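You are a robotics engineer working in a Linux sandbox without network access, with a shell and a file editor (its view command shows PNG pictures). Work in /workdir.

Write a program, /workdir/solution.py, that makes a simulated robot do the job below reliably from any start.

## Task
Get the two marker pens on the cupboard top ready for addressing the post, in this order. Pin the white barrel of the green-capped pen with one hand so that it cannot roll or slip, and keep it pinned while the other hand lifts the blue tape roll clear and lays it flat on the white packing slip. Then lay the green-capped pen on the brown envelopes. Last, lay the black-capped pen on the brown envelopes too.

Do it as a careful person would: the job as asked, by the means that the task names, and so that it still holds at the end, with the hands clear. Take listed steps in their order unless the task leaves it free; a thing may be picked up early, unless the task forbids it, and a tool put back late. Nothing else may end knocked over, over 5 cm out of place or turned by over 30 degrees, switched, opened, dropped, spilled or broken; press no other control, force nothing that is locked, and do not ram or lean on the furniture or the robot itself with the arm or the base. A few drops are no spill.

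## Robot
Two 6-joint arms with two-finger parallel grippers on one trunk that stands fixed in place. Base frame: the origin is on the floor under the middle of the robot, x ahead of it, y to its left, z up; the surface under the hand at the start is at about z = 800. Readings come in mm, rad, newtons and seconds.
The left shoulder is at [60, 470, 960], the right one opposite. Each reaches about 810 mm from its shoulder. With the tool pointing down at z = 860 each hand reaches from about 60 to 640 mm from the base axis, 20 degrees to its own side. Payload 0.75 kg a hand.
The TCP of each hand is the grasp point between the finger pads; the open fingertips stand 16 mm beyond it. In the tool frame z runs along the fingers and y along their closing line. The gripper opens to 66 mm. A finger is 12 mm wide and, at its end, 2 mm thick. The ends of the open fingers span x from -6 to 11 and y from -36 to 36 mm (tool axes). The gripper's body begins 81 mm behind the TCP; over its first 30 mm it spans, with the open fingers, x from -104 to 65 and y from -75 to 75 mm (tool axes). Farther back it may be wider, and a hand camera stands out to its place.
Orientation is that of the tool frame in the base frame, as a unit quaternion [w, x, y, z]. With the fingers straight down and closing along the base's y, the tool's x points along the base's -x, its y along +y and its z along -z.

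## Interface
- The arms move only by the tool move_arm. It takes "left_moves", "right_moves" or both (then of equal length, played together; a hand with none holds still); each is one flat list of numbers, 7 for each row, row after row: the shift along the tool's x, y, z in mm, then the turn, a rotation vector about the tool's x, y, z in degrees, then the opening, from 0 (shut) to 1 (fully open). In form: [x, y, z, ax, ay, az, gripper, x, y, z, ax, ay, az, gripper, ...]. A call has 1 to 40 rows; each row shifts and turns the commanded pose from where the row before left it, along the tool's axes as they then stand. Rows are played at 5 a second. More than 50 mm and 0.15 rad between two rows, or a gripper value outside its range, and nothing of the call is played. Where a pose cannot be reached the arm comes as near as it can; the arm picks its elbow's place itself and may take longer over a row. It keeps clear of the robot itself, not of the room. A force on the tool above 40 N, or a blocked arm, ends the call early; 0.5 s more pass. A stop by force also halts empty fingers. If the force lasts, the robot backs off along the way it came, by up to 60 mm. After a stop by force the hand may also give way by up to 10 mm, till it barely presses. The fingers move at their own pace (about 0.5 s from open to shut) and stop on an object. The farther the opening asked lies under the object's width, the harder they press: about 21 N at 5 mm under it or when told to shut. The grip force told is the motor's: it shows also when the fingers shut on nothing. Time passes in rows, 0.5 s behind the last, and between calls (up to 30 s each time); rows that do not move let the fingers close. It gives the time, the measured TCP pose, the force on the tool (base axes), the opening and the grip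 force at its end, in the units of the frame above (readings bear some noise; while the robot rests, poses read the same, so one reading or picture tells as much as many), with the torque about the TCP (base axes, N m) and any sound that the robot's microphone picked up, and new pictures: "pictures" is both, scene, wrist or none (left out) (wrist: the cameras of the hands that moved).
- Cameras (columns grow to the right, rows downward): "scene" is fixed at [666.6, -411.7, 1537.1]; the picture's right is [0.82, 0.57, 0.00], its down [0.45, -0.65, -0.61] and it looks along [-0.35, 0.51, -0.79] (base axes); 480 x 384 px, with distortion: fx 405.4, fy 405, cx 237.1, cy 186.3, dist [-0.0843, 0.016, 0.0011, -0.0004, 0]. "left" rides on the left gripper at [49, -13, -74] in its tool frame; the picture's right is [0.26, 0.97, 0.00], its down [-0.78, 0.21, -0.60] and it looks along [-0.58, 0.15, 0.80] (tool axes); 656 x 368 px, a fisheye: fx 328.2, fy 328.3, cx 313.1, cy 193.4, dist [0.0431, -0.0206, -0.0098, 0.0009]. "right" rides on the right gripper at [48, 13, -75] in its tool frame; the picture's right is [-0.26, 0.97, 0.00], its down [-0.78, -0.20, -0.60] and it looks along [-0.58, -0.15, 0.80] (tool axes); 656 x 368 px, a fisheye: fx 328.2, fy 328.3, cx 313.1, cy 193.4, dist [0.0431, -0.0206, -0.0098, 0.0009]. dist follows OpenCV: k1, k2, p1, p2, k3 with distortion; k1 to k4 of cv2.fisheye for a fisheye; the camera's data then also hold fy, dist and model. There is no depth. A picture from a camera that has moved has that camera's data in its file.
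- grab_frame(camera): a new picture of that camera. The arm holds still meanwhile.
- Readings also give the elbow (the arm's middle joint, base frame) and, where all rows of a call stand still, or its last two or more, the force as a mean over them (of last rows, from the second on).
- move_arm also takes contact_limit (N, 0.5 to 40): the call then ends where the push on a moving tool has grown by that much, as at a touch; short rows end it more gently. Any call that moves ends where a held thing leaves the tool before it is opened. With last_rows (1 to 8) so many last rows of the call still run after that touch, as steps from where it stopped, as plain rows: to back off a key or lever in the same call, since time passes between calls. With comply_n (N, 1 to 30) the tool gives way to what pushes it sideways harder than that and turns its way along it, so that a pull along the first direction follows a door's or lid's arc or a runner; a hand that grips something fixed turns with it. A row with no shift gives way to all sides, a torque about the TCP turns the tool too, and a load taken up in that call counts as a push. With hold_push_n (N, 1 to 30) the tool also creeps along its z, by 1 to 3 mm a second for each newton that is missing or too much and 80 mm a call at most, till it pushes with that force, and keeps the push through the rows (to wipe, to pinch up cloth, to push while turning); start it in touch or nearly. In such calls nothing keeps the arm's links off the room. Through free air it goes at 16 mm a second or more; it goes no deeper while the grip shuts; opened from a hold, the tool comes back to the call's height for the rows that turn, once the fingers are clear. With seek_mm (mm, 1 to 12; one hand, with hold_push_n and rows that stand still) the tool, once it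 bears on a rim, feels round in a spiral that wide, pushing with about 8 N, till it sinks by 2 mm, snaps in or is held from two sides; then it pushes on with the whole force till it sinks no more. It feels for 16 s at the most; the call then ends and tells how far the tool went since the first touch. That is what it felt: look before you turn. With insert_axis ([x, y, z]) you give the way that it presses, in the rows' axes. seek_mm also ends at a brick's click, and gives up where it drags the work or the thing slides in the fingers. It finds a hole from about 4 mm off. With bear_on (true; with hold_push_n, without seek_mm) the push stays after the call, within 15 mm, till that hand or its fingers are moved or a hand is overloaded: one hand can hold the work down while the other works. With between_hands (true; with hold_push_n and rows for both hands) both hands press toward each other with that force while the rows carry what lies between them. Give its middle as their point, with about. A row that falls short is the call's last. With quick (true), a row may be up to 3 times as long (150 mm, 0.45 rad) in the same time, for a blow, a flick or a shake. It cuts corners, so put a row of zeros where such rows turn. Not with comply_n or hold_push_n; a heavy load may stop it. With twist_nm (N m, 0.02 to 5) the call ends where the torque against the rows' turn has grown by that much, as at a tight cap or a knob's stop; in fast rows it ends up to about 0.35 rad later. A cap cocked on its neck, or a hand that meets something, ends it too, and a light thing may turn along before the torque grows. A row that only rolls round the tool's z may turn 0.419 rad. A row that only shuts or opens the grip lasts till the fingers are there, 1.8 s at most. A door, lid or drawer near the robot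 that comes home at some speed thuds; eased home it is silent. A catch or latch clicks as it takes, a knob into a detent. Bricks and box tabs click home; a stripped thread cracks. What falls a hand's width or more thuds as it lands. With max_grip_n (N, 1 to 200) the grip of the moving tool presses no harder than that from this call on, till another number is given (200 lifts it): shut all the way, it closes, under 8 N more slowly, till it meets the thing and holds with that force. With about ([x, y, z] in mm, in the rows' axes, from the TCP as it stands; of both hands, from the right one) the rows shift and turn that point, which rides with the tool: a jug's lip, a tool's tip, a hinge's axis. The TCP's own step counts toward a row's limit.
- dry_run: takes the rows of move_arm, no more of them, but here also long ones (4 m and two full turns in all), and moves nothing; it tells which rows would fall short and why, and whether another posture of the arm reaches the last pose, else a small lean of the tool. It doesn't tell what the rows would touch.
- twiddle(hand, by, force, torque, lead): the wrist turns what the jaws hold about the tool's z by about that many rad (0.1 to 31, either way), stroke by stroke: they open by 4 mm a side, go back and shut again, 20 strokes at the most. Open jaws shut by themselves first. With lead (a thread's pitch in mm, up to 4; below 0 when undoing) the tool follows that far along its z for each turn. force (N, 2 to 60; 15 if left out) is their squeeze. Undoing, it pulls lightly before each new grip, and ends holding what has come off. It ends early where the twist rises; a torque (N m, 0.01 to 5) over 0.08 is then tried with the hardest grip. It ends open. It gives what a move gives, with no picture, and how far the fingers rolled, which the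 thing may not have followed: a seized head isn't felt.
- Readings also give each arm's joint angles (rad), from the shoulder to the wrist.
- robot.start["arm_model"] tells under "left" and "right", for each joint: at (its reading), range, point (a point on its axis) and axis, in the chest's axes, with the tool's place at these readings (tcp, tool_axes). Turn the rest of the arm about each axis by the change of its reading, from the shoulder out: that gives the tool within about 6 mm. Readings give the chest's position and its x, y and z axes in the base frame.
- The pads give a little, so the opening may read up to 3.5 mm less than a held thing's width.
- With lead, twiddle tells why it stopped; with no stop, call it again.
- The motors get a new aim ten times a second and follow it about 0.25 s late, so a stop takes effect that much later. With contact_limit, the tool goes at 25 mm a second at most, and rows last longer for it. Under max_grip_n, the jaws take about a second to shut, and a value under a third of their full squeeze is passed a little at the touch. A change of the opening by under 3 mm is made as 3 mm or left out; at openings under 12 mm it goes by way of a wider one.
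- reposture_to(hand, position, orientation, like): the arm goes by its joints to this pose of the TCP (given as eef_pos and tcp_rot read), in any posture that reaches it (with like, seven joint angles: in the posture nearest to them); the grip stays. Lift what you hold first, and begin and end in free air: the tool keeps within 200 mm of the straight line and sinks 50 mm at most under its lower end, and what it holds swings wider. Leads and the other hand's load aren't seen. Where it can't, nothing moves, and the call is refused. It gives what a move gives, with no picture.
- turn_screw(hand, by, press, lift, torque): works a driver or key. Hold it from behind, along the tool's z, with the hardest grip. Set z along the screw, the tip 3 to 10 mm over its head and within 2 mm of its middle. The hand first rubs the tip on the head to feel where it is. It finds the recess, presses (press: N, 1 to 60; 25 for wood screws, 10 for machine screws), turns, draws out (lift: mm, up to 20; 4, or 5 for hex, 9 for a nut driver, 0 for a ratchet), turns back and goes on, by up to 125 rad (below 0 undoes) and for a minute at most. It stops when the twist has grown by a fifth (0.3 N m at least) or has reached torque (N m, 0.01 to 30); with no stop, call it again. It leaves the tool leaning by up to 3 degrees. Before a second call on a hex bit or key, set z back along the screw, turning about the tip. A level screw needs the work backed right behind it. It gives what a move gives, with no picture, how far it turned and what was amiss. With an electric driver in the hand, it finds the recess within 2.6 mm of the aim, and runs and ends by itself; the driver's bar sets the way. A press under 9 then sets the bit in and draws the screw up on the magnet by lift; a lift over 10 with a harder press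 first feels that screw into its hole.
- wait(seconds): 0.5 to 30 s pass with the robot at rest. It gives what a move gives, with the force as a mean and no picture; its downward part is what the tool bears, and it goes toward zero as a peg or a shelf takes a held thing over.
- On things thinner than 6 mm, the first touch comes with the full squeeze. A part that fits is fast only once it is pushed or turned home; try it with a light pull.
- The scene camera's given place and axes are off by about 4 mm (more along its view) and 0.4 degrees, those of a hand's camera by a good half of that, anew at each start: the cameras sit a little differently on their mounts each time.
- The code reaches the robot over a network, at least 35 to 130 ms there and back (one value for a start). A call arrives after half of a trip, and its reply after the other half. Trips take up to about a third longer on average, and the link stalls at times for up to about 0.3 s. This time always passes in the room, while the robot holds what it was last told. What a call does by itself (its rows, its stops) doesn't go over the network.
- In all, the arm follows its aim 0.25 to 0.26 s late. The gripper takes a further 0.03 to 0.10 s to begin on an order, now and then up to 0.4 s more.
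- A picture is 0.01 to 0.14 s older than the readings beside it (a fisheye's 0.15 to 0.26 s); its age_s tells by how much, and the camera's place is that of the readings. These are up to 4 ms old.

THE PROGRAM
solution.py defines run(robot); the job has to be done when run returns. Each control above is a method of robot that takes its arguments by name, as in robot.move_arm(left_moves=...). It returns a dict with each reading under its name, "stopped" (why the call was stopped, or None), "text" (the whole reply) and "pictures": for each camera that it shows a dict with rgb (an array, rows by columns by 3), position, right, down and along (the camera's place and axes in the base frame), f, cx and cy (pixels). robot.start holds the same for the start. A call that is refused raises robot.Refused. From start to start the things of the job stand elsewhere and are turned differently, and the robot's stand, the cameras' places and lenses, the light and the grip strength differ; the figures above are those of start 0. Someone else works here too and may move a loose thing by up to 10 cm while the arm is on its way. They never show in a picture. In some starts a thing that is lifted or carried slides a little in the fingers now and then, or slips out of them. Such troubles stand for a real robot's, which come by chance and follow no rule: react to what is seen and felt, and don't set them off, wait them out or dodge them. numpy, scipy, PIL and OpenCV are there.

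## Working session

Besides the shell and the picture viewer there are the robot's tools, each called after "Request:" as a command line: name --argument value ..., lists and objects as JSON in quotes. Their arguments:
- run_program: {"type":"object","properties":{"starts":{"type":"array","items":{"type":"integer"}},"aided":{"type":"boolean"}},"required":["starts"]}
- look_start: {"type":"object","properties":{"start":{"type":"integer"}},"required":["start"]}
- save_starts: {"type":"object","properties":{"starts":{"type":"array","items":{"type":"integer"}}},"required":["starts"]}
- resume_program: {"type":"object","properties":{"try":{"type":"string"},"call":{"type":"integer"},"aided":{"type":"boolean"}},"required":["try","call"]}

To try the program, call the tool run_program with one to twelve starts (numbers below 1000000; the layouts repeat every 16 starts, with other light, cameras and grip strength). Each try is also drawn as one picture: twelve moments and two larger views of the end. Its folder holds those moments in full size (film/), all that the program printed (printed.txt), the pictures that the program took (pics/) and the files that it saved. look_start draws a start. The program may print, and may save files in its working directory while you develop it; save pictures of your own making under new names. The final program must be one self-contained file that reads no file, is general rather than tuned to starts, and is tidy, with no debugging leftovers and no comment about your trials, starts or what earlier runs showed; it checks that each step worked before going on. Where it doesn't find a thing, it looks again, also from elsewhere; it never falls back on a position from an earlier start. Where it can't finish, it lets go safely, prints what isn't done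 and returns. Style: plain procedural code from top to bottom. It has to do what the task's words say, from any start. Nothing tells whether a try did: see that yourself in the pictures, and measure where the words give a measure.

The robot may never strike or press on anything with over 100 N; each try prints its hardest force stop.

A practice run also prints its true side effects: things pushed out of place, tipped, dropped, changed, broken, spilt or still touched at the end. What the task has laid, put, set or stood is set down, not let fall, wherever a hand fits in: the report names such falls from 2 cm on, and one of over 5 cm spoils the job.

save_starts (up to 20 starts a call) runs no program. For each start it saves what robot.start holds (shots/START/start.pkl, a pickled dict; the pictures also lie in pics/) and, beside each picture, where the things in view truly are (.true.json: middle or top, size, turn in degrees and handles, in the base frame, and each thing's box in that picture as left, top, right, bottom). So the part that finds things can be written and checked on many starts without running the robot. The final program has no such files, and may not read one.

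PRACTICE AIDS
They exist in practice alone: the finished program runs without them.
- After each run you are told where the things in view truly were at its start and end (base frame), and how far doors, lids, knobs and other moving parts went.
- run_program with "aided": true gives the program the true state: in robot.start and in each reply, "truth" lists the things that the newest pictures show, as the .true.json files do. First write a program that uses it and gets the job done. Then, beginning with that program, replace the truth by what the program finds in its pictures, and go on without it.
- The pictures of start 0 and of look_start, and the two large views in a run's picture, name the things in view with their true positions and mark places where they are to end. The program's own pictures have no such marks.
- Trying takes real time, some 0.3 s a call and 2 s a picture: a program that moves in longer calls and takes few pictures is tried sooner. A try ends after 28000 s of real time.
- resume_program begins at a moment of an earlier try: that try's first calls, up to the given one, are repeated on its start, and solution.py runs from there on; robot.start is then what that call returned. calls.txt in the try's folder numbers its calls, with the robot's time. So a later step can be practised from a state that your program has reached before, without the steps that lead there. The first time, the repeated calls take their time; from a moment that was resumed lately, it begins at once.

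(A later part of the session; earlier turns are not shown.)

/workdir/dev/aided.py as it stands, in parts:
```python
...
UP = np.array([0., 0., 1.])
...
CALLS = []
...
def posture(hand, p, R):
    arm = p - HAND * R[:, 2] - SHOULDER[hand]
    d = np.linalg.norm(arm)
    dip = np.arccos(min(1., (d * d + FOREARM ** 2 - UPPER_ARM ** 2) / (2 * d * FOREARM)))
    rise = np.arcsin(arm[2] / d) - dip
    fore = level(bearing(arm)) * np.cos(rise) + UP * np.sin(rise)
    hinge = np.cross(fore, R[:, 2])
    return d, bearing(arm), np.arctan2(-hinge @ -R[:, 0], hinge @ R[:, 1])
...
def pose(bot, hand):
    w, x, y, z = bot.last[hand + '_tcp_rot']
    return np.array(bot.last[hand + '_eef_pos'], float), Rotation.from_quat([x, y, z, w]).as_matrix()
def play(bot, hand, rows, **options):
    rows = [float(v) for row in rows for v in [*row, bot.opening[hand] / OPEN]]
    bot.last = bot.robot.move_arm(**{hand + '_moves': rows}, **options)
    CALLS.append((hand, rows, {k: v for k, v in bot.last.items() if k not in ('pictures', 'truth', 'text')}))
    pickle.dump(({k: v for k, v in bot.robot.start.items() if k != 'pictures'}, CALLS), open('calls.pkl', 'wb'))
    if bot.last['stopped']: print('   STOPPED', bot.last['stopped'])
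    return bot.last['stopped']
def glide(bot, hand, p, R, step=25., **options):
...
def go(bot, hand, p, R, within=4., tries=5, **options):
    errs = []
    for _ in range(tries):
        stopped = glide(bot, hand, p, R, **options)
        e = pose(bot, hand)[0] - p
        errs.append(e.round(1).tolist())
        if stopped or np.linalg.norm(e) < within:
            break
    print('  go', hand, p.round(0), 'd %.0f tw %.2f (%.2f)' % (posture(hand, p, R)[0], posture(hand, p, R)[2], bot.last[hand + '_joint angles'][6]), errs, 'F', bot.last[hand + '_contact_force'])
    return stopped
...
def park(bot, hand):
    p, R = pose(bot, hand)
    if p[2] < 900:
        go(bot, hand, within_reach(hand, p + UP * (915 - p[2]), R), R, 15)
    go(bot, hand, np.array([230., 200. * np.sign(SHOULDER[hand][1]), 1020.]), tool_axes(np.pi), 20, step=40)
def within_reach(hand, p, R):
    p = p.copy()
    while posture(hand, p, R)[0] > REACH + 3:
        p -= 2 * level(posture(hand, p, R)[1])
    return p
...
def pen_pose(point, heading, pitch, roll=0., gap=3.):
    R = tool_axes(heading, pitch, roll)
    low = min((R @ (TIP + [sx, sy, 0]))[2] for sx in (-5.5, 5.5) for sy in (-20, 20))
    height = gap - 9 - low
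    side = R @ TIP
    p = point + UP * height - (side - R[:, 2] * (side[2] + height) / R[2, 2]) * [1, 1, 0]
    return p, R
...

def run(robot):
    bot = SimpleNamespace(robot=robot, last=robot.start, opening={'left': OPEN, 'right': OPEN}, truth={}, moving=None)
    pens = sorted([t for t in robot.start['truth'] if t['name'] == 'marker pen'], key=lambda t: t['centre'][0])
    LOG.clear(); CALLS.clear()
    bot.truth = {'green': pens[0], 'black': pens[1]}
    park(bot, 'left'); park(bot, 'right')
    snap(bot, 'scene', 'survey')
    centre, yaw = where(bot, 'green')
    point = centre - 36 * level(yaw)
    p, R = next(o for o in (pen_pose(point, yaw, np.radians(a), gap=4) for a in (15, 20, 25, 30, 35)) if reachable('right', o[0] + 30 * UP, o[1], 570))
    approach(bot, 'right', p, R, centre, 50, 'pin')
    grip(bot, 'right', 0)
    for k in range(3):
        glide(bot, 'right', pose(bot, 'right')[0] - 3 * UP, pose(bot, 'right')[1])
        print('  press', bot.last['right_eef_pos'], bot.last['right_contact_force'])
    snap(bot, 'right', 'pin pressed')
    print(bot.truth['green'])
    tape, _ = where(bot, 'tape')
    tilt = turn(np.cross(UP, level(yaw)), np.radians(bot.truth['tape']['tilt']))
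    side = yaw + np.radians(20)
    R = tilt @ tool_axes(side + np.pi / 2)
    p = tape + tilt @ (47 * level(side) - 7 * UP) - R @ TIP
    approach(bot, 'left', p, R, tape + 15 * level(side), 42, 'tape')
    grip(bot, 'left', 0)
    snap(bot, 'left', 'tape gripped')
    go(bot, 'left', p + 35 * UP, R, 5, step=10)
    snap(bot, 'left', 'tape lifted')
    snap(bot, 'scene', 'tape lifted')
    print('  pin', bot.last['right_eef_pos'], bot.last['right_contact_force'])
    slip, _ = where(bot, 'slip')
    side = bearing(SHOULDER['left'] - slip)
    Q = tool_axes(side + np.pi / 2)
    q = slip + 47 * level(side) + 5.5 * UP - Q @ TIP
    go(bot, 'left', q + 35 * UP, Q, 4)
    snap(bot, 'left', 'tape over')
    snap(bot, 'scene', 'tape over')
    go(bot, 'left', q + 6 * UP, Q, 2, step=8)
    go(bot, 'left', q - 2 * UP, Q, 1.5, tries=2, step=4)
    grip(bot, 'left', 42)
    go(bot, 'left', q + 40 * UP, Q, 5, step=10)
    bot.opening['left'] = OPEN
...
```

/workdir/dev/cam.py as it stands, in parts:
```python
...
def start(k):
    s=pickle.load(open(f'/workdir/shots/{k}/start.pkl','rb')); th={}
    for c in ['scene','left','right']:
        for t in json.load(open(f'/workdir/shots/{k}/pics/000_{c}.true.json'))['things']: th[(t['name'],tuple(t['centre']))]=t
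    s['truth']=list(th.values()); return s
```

View /workdir/dev/v.png

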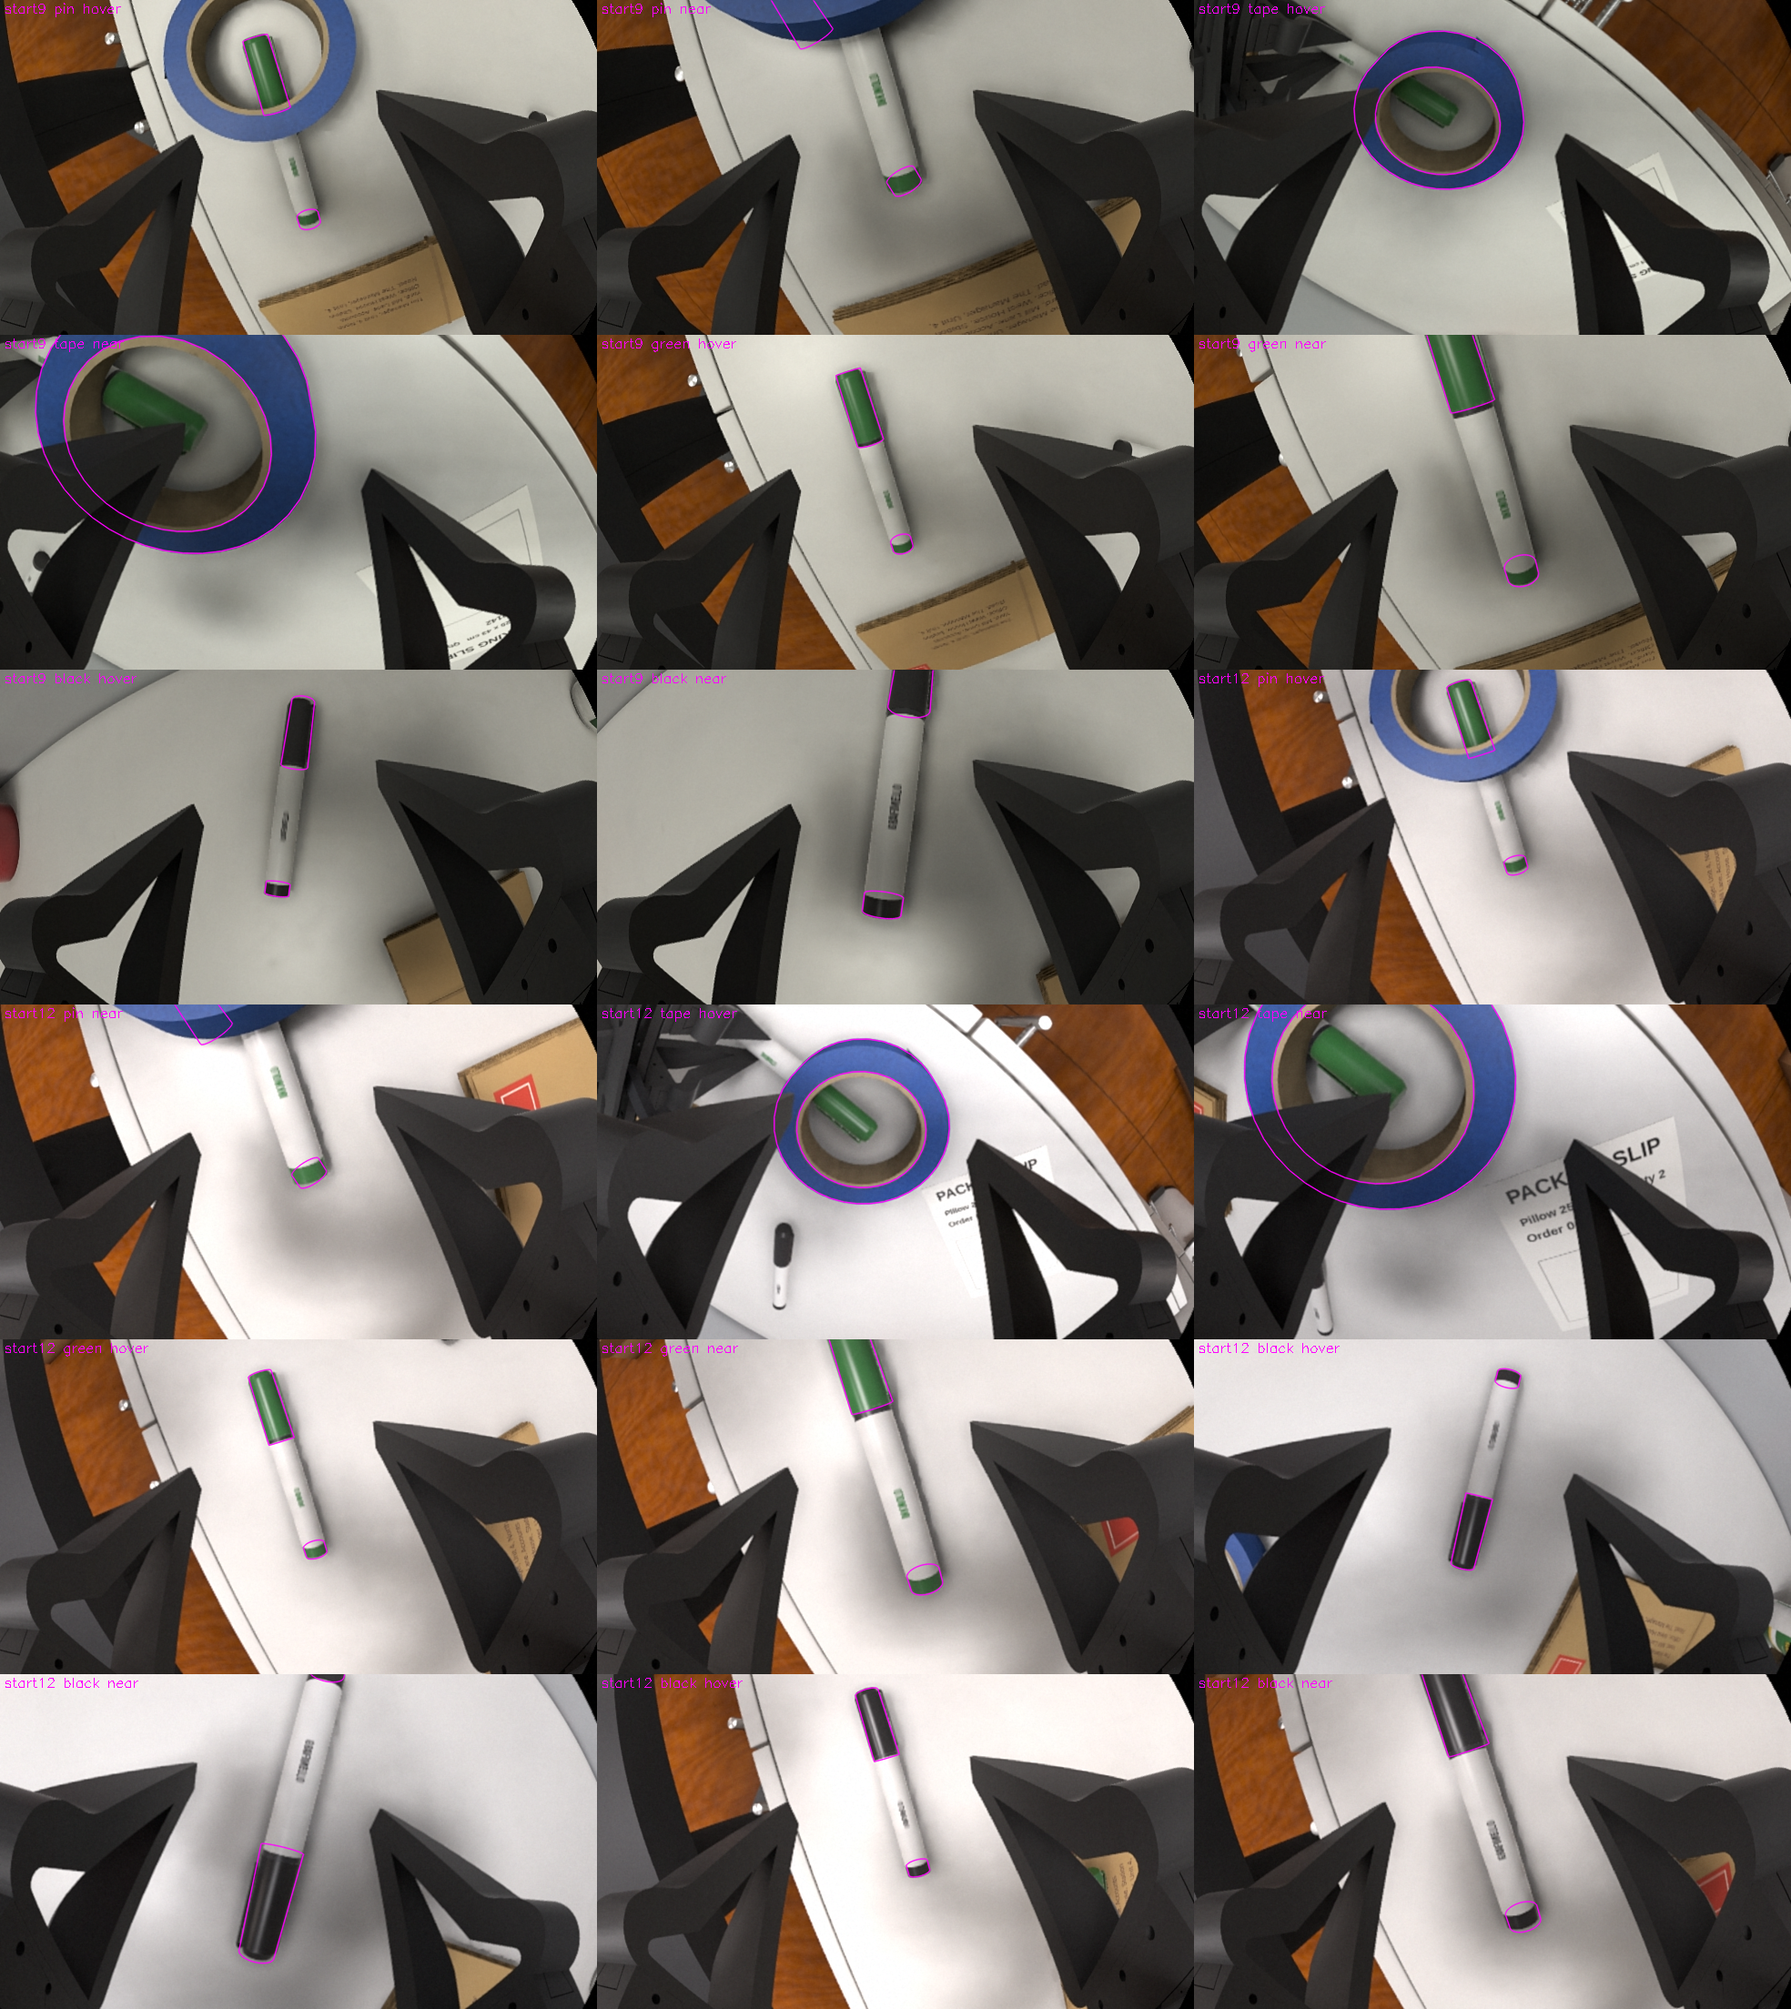

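```bash
cd /workdir
python - <<'E'
import pickle,numpy as np
s=pickle.load(open('/workdir/shots/0/start.pkl','rb'))
for h in('left','right'):
    for j in s['arm_model'][h]['joints'] if isinstance(s['arm_model'][h],dict) and 'joints' in s['arm_model'][h] else s['arm_model'][h].items(): print(h,j)
E
ls runs runs/004_start1; cat runs/004_start1/printed.txt | tail -50
python - <<'E'
src=open('/workdir/dev/aided.py').read()
head=src[:src.index('def run(robot):')].replace("    pickle.dump(({k: v for k, v in bot.robot.start.items() if k != 'pictures'}, CALLS), open('calls.pkl', 'wb'))\n","")
head=head.replace("    print('  go'","    if 0: print('  go'")
open('/workdir/solution.py','w').write(head+'''
def run(robot):
    bot = SimpleNamespace(robot=robot, last=robot.start, opening={'left': 50, 'right': 50}, truth={}, moving=None)
    park(bot, 'left'); park(bot, 'right')
    for hand, spot, heading, pitch in (('left', (430, 420), np.pi, 0), ('left', (560, 330), np.pi/2, 15), ('left', (680, 150), np.pi - .45, -40), ('left', (640, 130), -1.2, 33)):
        p, R = pen_pose(np.array([*spot, 809.]), heading, np.radians(pitch), gap=0)
        print('=====', hand, spot, pitch, np.round(posture(hand, p, R), 2))
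        for method in ('step', 'hold', 'contact'):
            go(bot, hand, within_reach(hand, p + 80 * UP, R), R, 8)
            go(bot, hand, p + 30 * UP, R, 3)
            glide(bot, hand, p + 18 * UP, R, step=8)
            z = lambda: round(bot.last[hand + '_eef_pos'][2] - p[2], 1)
            out = [z()]; F = []; xy = pose(bot, hand)[0]
            down = pose(bot, hand)[1].T @ -UP
            if method == 'step':
                for k in range(12):
                    play(bot, hand, [[*(3 * down), 0, 0, 0]]); out.append(z()); F.append(bot.last[hand + '_contact_force'][2])
            elif method == 'hold':
                for k in range(2):
                    try:
                        play(bot, hand, [[0] * 6] * 10, hold_push_n=2, insert_axis=list(down)); out.append(z()); F.append(bot.last[hand + '_contact_force'][2])
                        if k == 0: print(bot.last['text'][:300].replace(chr(10), ' | '))
                    except robot.Refused as e: print('refused', e); break
            else:
                play(bot, hand, [[*(3 * down), 0, 0, 0]] * 12, contact_limit=5); out.append(z()); F.append(bot.last[hand + '_contact_force'][2])
            print(method, 'z', out, 'F', F, 'dxy', (pose(bot, hand)[0] - xy)[:2].round(1))
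            out = []
            for k in range(10):
                play(bot, hand, [[*(-4 * down), 0, 0, 0]]); out.append(z())
            print('   up', out)
        go(bot, hand, within_reach(hand, p + 120 * UP, R), R, 8)
        park(bot, hand)
''')
E
```

```text
left ('at', [0.66602, 0.25587, 0.0, 1.45072, -0.00035, 1.44758, 0.66305])
left ('range', [[-3.05433, 3.05433], [-1.81514, 1.22173], [0.0, 0.0], [0.03491, 3.10669], [-3.05433, 3.05433], [-1.8326, 2.19911], [-3.05433, 3.05433]])
left ('point', [[60.0, 470.0, -48.0], [60.0, 470.0, 0.0], [60.0, 470.0, 0.0], [165.0, 387.5, 275.2], [320.8, 265.1, 248.1], [398.7, 203.9, 234.6], [397.7, 204.7, 129.8]])
left ('axis', [[0.0, 0.0, -1.0], [0.6178, 0.7863, 0.0], [0.0, 0.0, 0.0], [0.6178, 0.7863, 0.0], [-0.7791, 0.6121, 0.1354], [0.6179, 0.7863, 0.0003], [0.0097, -0.008, 0.9999]])
left ('slides', [False, False, False, False, False, False, False])
left ('tcp', [396.9, 205.5, 34.8])
left ('tool_axes', [[-1.0, 0.0021, 0.0089], [0.0022, 1.0, 0.008], [-0.0089, 0.008, -0.9999]])
right ('at', [0.93305, 0.41748, 0.0, 1.20882, -0.00105, 1.52856, 0.93148])
right ('range', [[-3.05433, 3.05433], [-1.81514, 1.22173], [0.0, 0.0], [0.03491, 3.10669], [-3.05433, 3.05433], [-1.8326, 2.19911], [-3.05433, 3.05433]])
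right ('point', [[60.0, -470.0, -48.1], [60.0, -470.0, 0.0], [60.0, -470.0, 0.0], [164.8, -328.5, 250.1], [283.7, -168.1, 239.0], [343.2, -87.9, 233.4], [342.4, -89.1, 128.7]])
right ('axis', [[0.0, 0.0, 1.0], [-0.8035, 0.5954, 0.0], [0.0, 0.0, 0.0], [-0.8035, 0.5954, 0.0], [0.5944, 0.8022, -0.0555], [-0.8035, 0.5953, -0.001], [-0.0071, -0.0113, -0.9999]])
right ('slides', [False, False, False, False, False, False, False])
right ('tcp', [341.8, -90.1, 33.7])
right ('tool_axes', [[-1.0, -0.0008, 0.0063], [-0.0009, 0.9999, -0.0113], [-0.0063, -0.0113, -0.9999]])
runs:
002_start0
003_start5
004_start0
004_start1
004_start12
004_start9

runs/004_start1:
calls.pkl
calls.txt
film
film.png
log.pkl
pics
printed.txt
solution.py
{'name': 'marker pen', 'centre': [453.0, 90.0, 810.0], 'size': [135.0, 20.0, 18.0], 'yaw': 86.0, 'tilt': 1, 'foot_top_z': [800.0, 819.0]}
  go left [412. 157. 926.] d 475 tw -0.95 (0.95) [[-4.1, -0.6, 5.8], [1.1, -1.5, 0.2]] F [-10.5, 8.3, 0.0]
  go left [437. 195. 855.] d 455 tw -0.80 (0.79) [[4.9, -2.2, 5.7], [1.0, 0.6, -1.4]] F [0.9, -1.4, 5.2]
  go left [437. 195. 829.] d 450 tw -0.78 (0.79) [[0.2, 2.0, 0.2], [-0.9, 1.2, -1.4], [-1.8, -0.1, -1.9], [-1.0, -0.7, -0.4]] F [-12.0, 9.0, 0.4]
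  go left [437. 195. 823.] d 449 tw -0.78 (0.77) [[-0.6, -1.2, 2.1], [1.0, -1.6, 0.4], [1.3, 0.6, -2.1], [-0.1, 1.4, -2.6], [-1.5, 0.9, -2.3]] F [-6.3, 4.1, -1.0]
  grip left 0 15.6 29.0 F [-0.19, 0.14, 0.25] [435.8, 195.4, 821.1]
  go left [437. 195. 858.] d 455 tw -0.80 (0.81) [[-5.1, 2.8, -14.0], [1.0, -0.1, -0.3]] F [0.2, -0.1, -10.0]
  pin [451.8, 43.9, 815.0] [-1.3, -1.6, 6.1]
  go left [511. 392. 856.] d 468 tw -1.57 (1.57) [[2.3, -6.0, 14.8], [0.7, -0.8, 1.7]] F [-10.6, 2.0, 2.0]
  go left [511. 392. 828.] d 463 tw -1.57 (1.56) [[3.9, 1.3, 2.4], [0.1, 1.9, -1.9], [-1.4, -0.4, -2.6], [-1.7, -0.4, -2.7], [-1.7, 1.2, -2.3]] F [-11.6, 2.1, -2.7]
  go left [511. 392. 820.] d 462 tw -1.57 (1.56) [[0.8, 1.0, 5.6], [3.1, -0.0, 4.5]] F [-8.3, 1.8, 6.3]
  grip left 42 41.6 0.1 F [5.42, -1.14, 0.52] [514.3, 391.7, 823.9]
  go left [511. 392. 862.] d 469 tw -1.57 (1.57) [[-5.5, 0.9, -20.7], [-0.4, -0.3, -0.1]] F [1.0, -0.1, -7.7]
  go left [564. 313. 948.] d 561 tw -1.69 (1.69) [[-0.7, 1.5, 19.7], [0.7, -0.6, 0.9]] F [-22.8, 7.6, -5.3]
  go left [ 230.  200. 1020.] d 412 tw -1.01 (1.02) [[3.8, -4.1, -6.7]] F [7.9, -10.0, -0.2]
  pin [452.1, 44.2, 815.0] [-0.6, 0.0, 6.1] {'name': 'marker pen', 'centre': [454.0, 91.0, 809.0], 'size': [135.0, 20.0, 18.0], 'yaw': 86.0, 'tilt': 0, 'foot_top_z': [800.0, 818.0]} {'name': 'masking tape', 'centre': [560.0, 385.0, 813.0], 'size': [112.0, 112.0, 25.0], 'yaw': -26.0, 'tilt': 0, 'foot_top_z': [800.0, 825.0]} [557. 381. 800.]
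  grip right 50 48.8 0.1 F [4.23, 3.97, 7.81] [449.1, 45.3, 814.7]
  go right [449.  45. 855.] d 559 tw 2.10 (2.10) [[-5.2, -6.2, -31.6], [1.0, -0.5, -2.3]] F [-0.5, -0.1, -7.6]
green right cost 1.9 pitch 30 along -10 skew (0, 0) lay cost 0.0
  go right [453.  62. 916.] d 594 tw 2.42 (2.42) [[4.1, -1.4, 30.2], [0.6, 1.0, -0.4]] F [-20.5, -23.1, -3.9]
  go right [453.  73. 849.] d 591 tw 2.38 (2.38) [[0.5, 0.2, 4.3], [0.3, 0.2, -1.5]] F [-3.1, -3.3, 3.9]
  go right [453.  73. 823.] d 589 tw 2.36 (2.36) [[-1.5, -1.2, -2.3], [-0.4, 0.6, -1.8]] F [-1.5, -1.7, 3.0]
  go right [453.  73. 817.] d 589 tw 2.35 (2.35) [[0.0, 1.4, 2.9], [-0.8, 0.6, -1.4], [-1.1, 0.3, -1.1], [-0.1, 0.3, -2.2], [0.1, 0.4, -2.5]] F [17.1, 21.0, 3.4]
  grip right 0 15.6 28.9 F [7.08, 7.24, 1.18] [456.0, 71.8, 814.7]
  go right [453.  73. 857.] d 592 tw 2.39 (2.39) [[-4.4, -3.4, -25.3], [-1.2, 0.7, 0.1]] F [11.7, 13.5, -5.4]
  go right [472. -25. 857.] d 537 tw 2.10 (2.10) [[-0.4, 2.5, 4.1]] F [18.5, 15.7, -2.8]
  go right [ 492. -123.  857.] d 485 tw -1.99 (-1.99) [[3.3, -0.9, 4.2], [0.2, 0.3, 4.6], [-1.1, 0.7, 3.6]] F [3.1, 3.7, -3.0]
  go right [ 492. -123.  838.] d 483 tw -1.95 (-1.95) [[1.2, 1.4, 12.9], [0.8, 0.1, 0.9]] F [1.9, 2.8, 5.5]
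  go right [ 492. -123.  830.] d 482 tw -1.94 (-1.94) [[-1.0, -1.6, -2.4], [-0.6, -1.2, -2.4]] F [-5.0, -5.5, 2.9]
  grip right 36 35.6 0.0 F [-5.18, -5.46, 3.15] [491.2, -124.0, 828.1]
  go right [ 492. -123.  867.] d 487 tw -2.01 (-2.01) [[-3.3, -3.3, -21.8], [-0.2, -0.2, -0.6]] F [1.0, -0.5, -8.5]
  go right [ 494. -137.  945.] d 497 tw -2.15 (-2.15) [[-1.0, 1.9, 0.9]] F [-0.2, -0.2, -8.0]
  go right [ 230. -200. 1020.] d 412 tw 1.01 (1.01) [[2.6, 1.0, 6.7]] F [7.4, 10.3, 1.7]
green at {'name': 'marker pen', 'centre': [503.0, -109.0, 810.0], 'size': [135.0, 20.0, 18.0], 'yaw': 0.0, 'tilt': 54, 'foot_top_z': [796.0, 824.0]} aim [ 510. -123.  823.]
black left cost 4.1 pitch 37 along 0 skew (20, 0) lay cost 0.0
  go left [604.  85. 913.] d 584 tw -2.24 (2.24) [[-3.9, -2.1, 2.0]] F [-20.7, 10.2, -0.7]
  go left [599.  63. 849.] d 581 tw -2.21 (2.20) [[3.8, 3.5, 2.0], [0.7, -2.2, -0.6], [-1.5, -0.5, -7.6], [-1.8, -0.6, -7.9], [-2.8, 1.0, -10.2]] F [26.9, -16.2, -5.1]
  go left [599.  63. 823.] d 580 tw -2.17 (2.16) [[3.3, -2.2, 20.3], [1.8, -0.5, 8.1], [0.5, 1.2, 0.1]] F [4.3, -3.1, 5.0]
  go left [599.  63. 817.] d 580 tw -2.16 (2.15) [[-0.9, 0.6, -3.5], [0.1, -0.8, -2.2], [-0.1, -0.7, -2.6], [-0.8, 0.8, -6.2], [-1.3, 0.8, -6.1]] F [26.6, -14.5, -4.2]
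  grip left 0 0.0 15.5 F [25.71, -14.04, -4.18] [598.3, 66.0, 809.9]
  go left [599.  63. 857.] d 582 tw -2.22 (2.22) [[-1.4, 1.9, -12.2], [0.1, -0.3, 2.0]] F [24.7, -12.9, -4.6]
  go left [525.  91. 857.] d 504 tw -2.02 (2.02) [[2.6, -0.3, 4.5]] F [17.9, -10.0, -5.0]
  go left [450. 119. 857.] d 457 tw -1.56 (1.55) [[-1.3, -3.6, 2.4], [-1.4, -0.3, 3.5]] F [6.0, -5.7, -5.9]
  go left [450. 119. 824.] d 454 tw -1.48 (1.47) [[2.3, -1.0, 15.3], [1.5, 0.6, 0.2]] F [0.0, 1.3, 4.4]
  go left [450. 119. 816.] d 454 tw -1.46 (1.45) [[1.6, 0.2, 1.6], [0.9, 0.0, -1.2]] F [2.9, -0.3, 3.2]
  grip left 36 36.0 0.0 F [-0.1, 0.14, -0.62] [450.6, 118.6, 814.1]
  go left [450. 119. 853.] d 456 tw -1.55 (1.55) [[-6.0, 3.6, -22.0], [-2.1, -0.3, -1.1]] F [0.7, 0.4, -7.6]
  go left [464. 139. 928.] d 473 tw -1.69 (1.69) [[-1.1, -2.5, 0.6]] F [-1.1, -0.5, -8.3]
  go left [ 230.  200. 1020.] d 412 tw -1.01 (1.04) [[2.2, -0.6, 4.7]] F [8.5, -10.7, 1.5]
black at {'name': 'marker pen', 'centre': [719.0, 39.0, 810.0], 'size': [135.0, 20.0, 18.0], 'yaw': -65.0, 'tilt': 90, 'foot_top_z': [799.0, 821.0]} aim [450. 109. 809.]
```

Request:
run_program --starts '[11]' --aided true

```text
start 11: the program ran to its end; ended at 254 s after 250 calls; force stops 1, the hardest at 49 N; side effects: none; picture: runs/007_start11/film.png
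truly, at the start (base frame, mm): marker pen middle [400.0, -11.0, 809.0], turned 90.0 degrees; masking tape middle [401.0, 48.0, 822.0], turned -89.0 degrees; packing slip middle [521.0, 252.0, 800.0], turned 67.0 degrees; bundle of envelopes middle [536.0, -141.0, 807.0], turned -108.0 degrees; marker pen middle [534.0, 60.0, 809.0], turned -63.0 degrees; sponge middle [440.0, -350.0, 816.0]
truly, at the end (base frame, mm): marker pen middle [400.0, -11.0, 809.0], turned 90.0 degrees; masking tape middle [401.0, 48.0, 822.0], turned -89.0 degrees; packing slip middle [520.0, 345.0, 800.0], turned 68.0 degrees; bundle of envelopes middle [536.0, -141.0, 807.0], turned -108.0 degrees; marker pen middle [534.0, 60.0, 809.0], turned -63.0 degrees; sponge middle [440.0, -350.0, 816.0]; right packing cupboard door middle [307.0, -203.0, 640.0], turned to 0.0 degrees (shut 0.0, open 108.0); left packing cupboard door middle [307.0, 343.0, 640.0], turned to 0.0 degrees (shut 0.0, open 108.0)
truly, parts that move: left packing cupboard door turns from 0 (shut) to 108 (open) degrees: 0 at the start, 0 to 0 on the way, 0 at the end; right packing cupboard door turns from 0 (shut) to 108 (open) degrees: 0 at the start, 0 to 0 on the way, 0 at the end
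, 0.916, -0.079] | left_contact_force: [-2.8, 2.0, 8.9] | left_mean force: [-1.51, 0.5, 7.33] | left_torque: [0.23, 0.07, 0.2] | left_width: 50.0 | left_finger_force: 0.2 | left_joint angles: [0.483, 0.984, 0.0, 0.925, -0.031, 0.534, 0.
hold z [np.float64(15.6), np.float64(6.1), np.float64(6.1)] F [8.9, 7.8] dxy [ 1.2 -0.7]
   up [np.float64(6.1), np.float64(6.1), np.float64(6.2), np.float64(6.2), np.float64(6.2), np.float64(6.2), np.float64(6.3), np.float64(6.3), np.float64(6.3), np.float64(6.9)]
   STOPPED stopped in row 7 (left hand): the force on the tool changed by as much as was asked; the commanded pose now lies on the row's line, as far along as the tool got
contact z [np.float64(17.4), np.float64(6.3)] F [-0.8] dxy [0.5 0. ]
   up [np.float64(6.3), np.float64(6.5), np.float64(6.5), np.float64(6.4), np.float64(6.5), np.float64(8.0), np.float64(10.7), np.float64(13.6), np.float64(18.7), np.float64(24.9)]
===== left (640, 130) 33 [ 5.8637e+02 -4.1000e-01 -2.1500e+00]
step z [np.float64(31.2), np.float64(31.7), np.float64(30.9), np.float64(31.3), np.float64(31.1), np.float64(27.4), np.float64(27.4), np.float64(25.1), np.float64(22.1), np.float64(20.7), np.float64(17.8), np.float64(11.9), np.float64(10.0)] F [-0.1, 0.9, 2.3, 3.4, 3.2, 3.9, 3.7, 3.9, 4.6, 3.9, 3.7, 3.8] dxy [ 2.3 -1.7]
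   up [np.float64(10.0), np.float64(9.6), np.float64(10.3), np.float64(10.8), np.float64(10.9), np.float64(11.7), np.float64(13.8), np.float64(18.6), np.float64(19.4), np.float64(20.5)]
clock: 222.1 | left_eef_pos: [639.4, 138.3, 815.2] | left_tcp_rot: [0.158, 0.792, -0.54, 0.238] | left_contact_force: [4.0, -1.2, 9.0] | left_mean force: [1.95, -0.28, 6.09] | left_torque: [0.25, 0.26, -0.12] | left_width: 49.7 | left_finger_force: 0.0 | left_joint angles: [0.405, 1.082, 0.0, 0.71, 0.485, 0.972, 2.
hold z [np.float64(20.9), np.float64(0.1), np.float64(0.0)] F [9.0, 6.3] dxy [1.3 0.8]
   up [np.float64(0.1), np.float64(0.2), np.float64(0.8), np.float64(0.9), np.float64(1.6), np.float64(1.9), np.float64(3.5), np.float64(6.9), np.float64(7.1), np.float64(8.1)]
   STOPPED stopped in row 8 (left hand): the force on the tool changed by as much as was asked; the commanded pose now lies on the row's line, as far along as the tool got
contact z [np.float64(17.2), np.float64(0.6)] F [0.0] dxy [-0.4  0.8]
   up [np.float64(0.8), np.float64(1.3), np.float64(1.3), np.float64(3.7), np.float64(6.5), np.float64(7.3), np.float64(10.9), np.float64(11.1), np.float64(18.2), np.float64(19.3)]
```

```bash
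cd /workdir && sed 's/np.float64//g; s/[()]//g' runs/007_start11/printed.txt | cut -c1-260; grep -n -i "stop" runs/007_start11/calls.txt | cut -c1-250 | head; head -5 runs/007_start11/calls.txt | cut -c1-300
```

```text
===== left 430, 420 0 [ 3.7999e+02 -1.3000e-01 -1.3000e-01]
   STOPPED stopped in row 1 left hand: the force on the tool passed its limit at 49 N the readings are from after the stop; the commanded pose is now the measured one
step z [18.5, 15.9, 12.8, 9.6, 6.8, 3.3, 0.8, -0.1, -0.3, -0.6, -0.9, -1.1, -0.1] F [6.1, 6.0, 6.2, 6.4, 6.3, 6.0, 13.0, 19.1, 27.4, 34.4, 38.7, 5.2] dxy [ 0.5 -0.2]
   up [0.3, 0.7, 1.2, 5.8, 10.3, 14.3, 17.9, 21.4, 25.9, 28.7]
clock: 33.2 | left_eef_pos: [433.6, 419.8, 823.4] | left_tcp_rot: [-0.004, -0.001, 1.0, -0.001] | left_contact_force: [1.2, -1.8, 6.5] | left_mean force: [1.27, -1.05, 5.99] | left_torque: [0.02, 0.42, 0.09] | left_width: 50.0 | left_finger_force: 0.1 | left_j
hold z [16.0, 7.4, 0.1] F [6.5, 11.6] dxy [1.9 0. ]
   up [0.2, 0.4, 0.5, 0.7, 2.5, 6.0, 10.0, 14.0, 17.8, 21.8]
   STOPPED stopped in row 9 left hand: the force on the tool changed by as much as was asked; the commanded pose now lies on the row's line, as far along as the tool got
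contact z [18.4, 0.0] F [-0.8] dxy [ 1.  -0.1]
   up [0.5, 0.6, 1.9, 6.2, 10.3, 14.3, 18.3, 22.2, 26.2, 30.6]
===== left 560, 330 15 [ 5.3942e+02 -3.7000e-01  1.1100e+00]
step z [24.6, 24.0, 23.2, 23.0, 22.1, 21.8, 21.7, 20.9, 18.9, 15.2, 12.5, 8.7, 5.3] F [-1.0, 0.8, 0.5, 3.5, 2.2, 3.7, 4.7, 5.0, 5.4, 4.9, 5.2, 4.9] dxy [ 5.2 -2.9]
   up [5.2, 5.4, 5.7, 5.7, 6.0, 8.7, 9.8, 11.3, 16.6, 20.5]
clock: 94.5 | left_eef_pos: [560.0, 326.1, 817.6] | left_tcp_rot: [-0.092, 0.7, 0.702, 0.092] | left_contact_force: [-1.2, -0.3, 5.4] | left_mean force: [2.12, -0.93, 5.11] | left_torque: [0.05, 0.35, 0.08] | left_width: 50.0 | left_finger_force: 0.1 | left_jo
hold z [17.7, 1.4, 1.0] F [5.4, 8.1] dxy [0.1 0.2]
   up [1.1, 1.5, 1.8, 3.1, 3.5, 4.9, 7.0, 7.9, 10.9, 13.5]
   STOPPED stopped in row 8 left hand: the force on the tool changed by as much as was asked; the commanded pose now lies on the row's line, as far along as the tool got
contact z [18.6, 1.2] F [0.8] dxy [ 0.  -0.3]
   up [1.5, 2.9, 3.1, 3.8, 4.8, 8.9, 12.8, 16.7, 21.0, 25.5]
===== left 680, 150 -40 [ 5.6553e+02 -4.8000e-01 -6.0000e-02]
step z [21.3, 19.6, 15.4, 13.0, 9.4, 6.8, 6.4, 6.1, 5.9, 6.0, 5.7, 5.7, 5.9] F [5.3, 4.3, 4.6, 4.9, 5.6, 6.9, 9.3, 12.3, 13.6, 12.8, 16.6, 17.4] dxy [ 5.  -1.2]
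   up [5.9, 6.0, 6.1, 6.2, 6.3, 6.1, 6.4, 6.1, 6.1, 6.3]
clock: 156.8 | left_eef_pos: [676.0, 150.1, 823.5] | left_tcp_rot: [0.333, 0.208, 0.916, -0.079] | left_contact_force: [-2.8, 2.0, 8.9] | left_mean force: [-1.51, 0.5, 7.33] | left_torque: [0.23, 0.07, 0.2] | left_width: 50.0 | left_finger_force: 0.2 | left_jo
hold z [15.6, 6.1, 6.1] F [8.9, 7.8] dxy [ 1.2 -0.7]
   up [6.1, 6.1, 6.2, 6.2, 6.2, 6.2, 6.3, 6.3, 6.3, 6.9]
   STOPPED stopped in row 7 left hand: the force on the tool changed by as much as was asked; the commanded pose now lies on the row's line, as far along as the tool got
contact z [17.4, 6.3] F [-0.8] dxy [0.5 0. ]
   up [6.3, 6.5, 6.5, 6.4, 6.5, 8.0, 10.7, 13.6, 18.7, 24.9]
===== left 640, 130 33 [ 5.8637e+02 -4.1000e-01 -2.1500e+00]
step z [31.2, 31.7, 30.9, 31.3, 31.1, 27.4, 27.4, 25.1, 22.1, 20.7, 17.8, 11.9, 10.0] F [-0.1, 0.9, 2.3, 3.4, 3.2, 3.9, 3.7, 3.9, 4.6, 3.9, 3.7, 3.8] dxy [ 2.3 -1.7]
   up [10.0, 9.6, 10.3, 10.8, 10.9, 11.7, 13.8, 18.6, 19.4, 20.5]
clock: 222.1 | left_eef_pos: [639.4, 138.3, 815.2] | left_tcp_rot: [0.158, 0.792, -0.54, 0.238] | left_contact_force: [4.0, -1.2, 9.0] | left_mean force: [1.95, -0.28, 6.09] | left_torque: [0.25, 0.26, -0.12] | left_width: 49.7 | left_finger_force: 0.0 | left_
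hold z [20.9, 0.1, 0.0] F [9.0, 6.3] dxy [1.3 0.8]
   up [0.1, 0.2, 0.8, 0.9, 1.6, 1.9, 3.5, 6.9, 7.1, 8.1]
   STOPPED stopped in row 8 left hand: the force on the tool changed by as much as was asked; the commanded pose now lies on the row's line, as far along as the tool got
contact z [17.2, 0.6] F [0.0] dxy [-0.4  0.8]
   up [0.8, 1.3, 1.3, 3.7, 6.5, 7.3, 10.9, 11.1, 18.2, 19.3]
1 1.2 s move_arm
2 2.5 s move_arm
3 5.7 s move_arm
4 6.5 s move_arm
5 7.5 s move_arm
```

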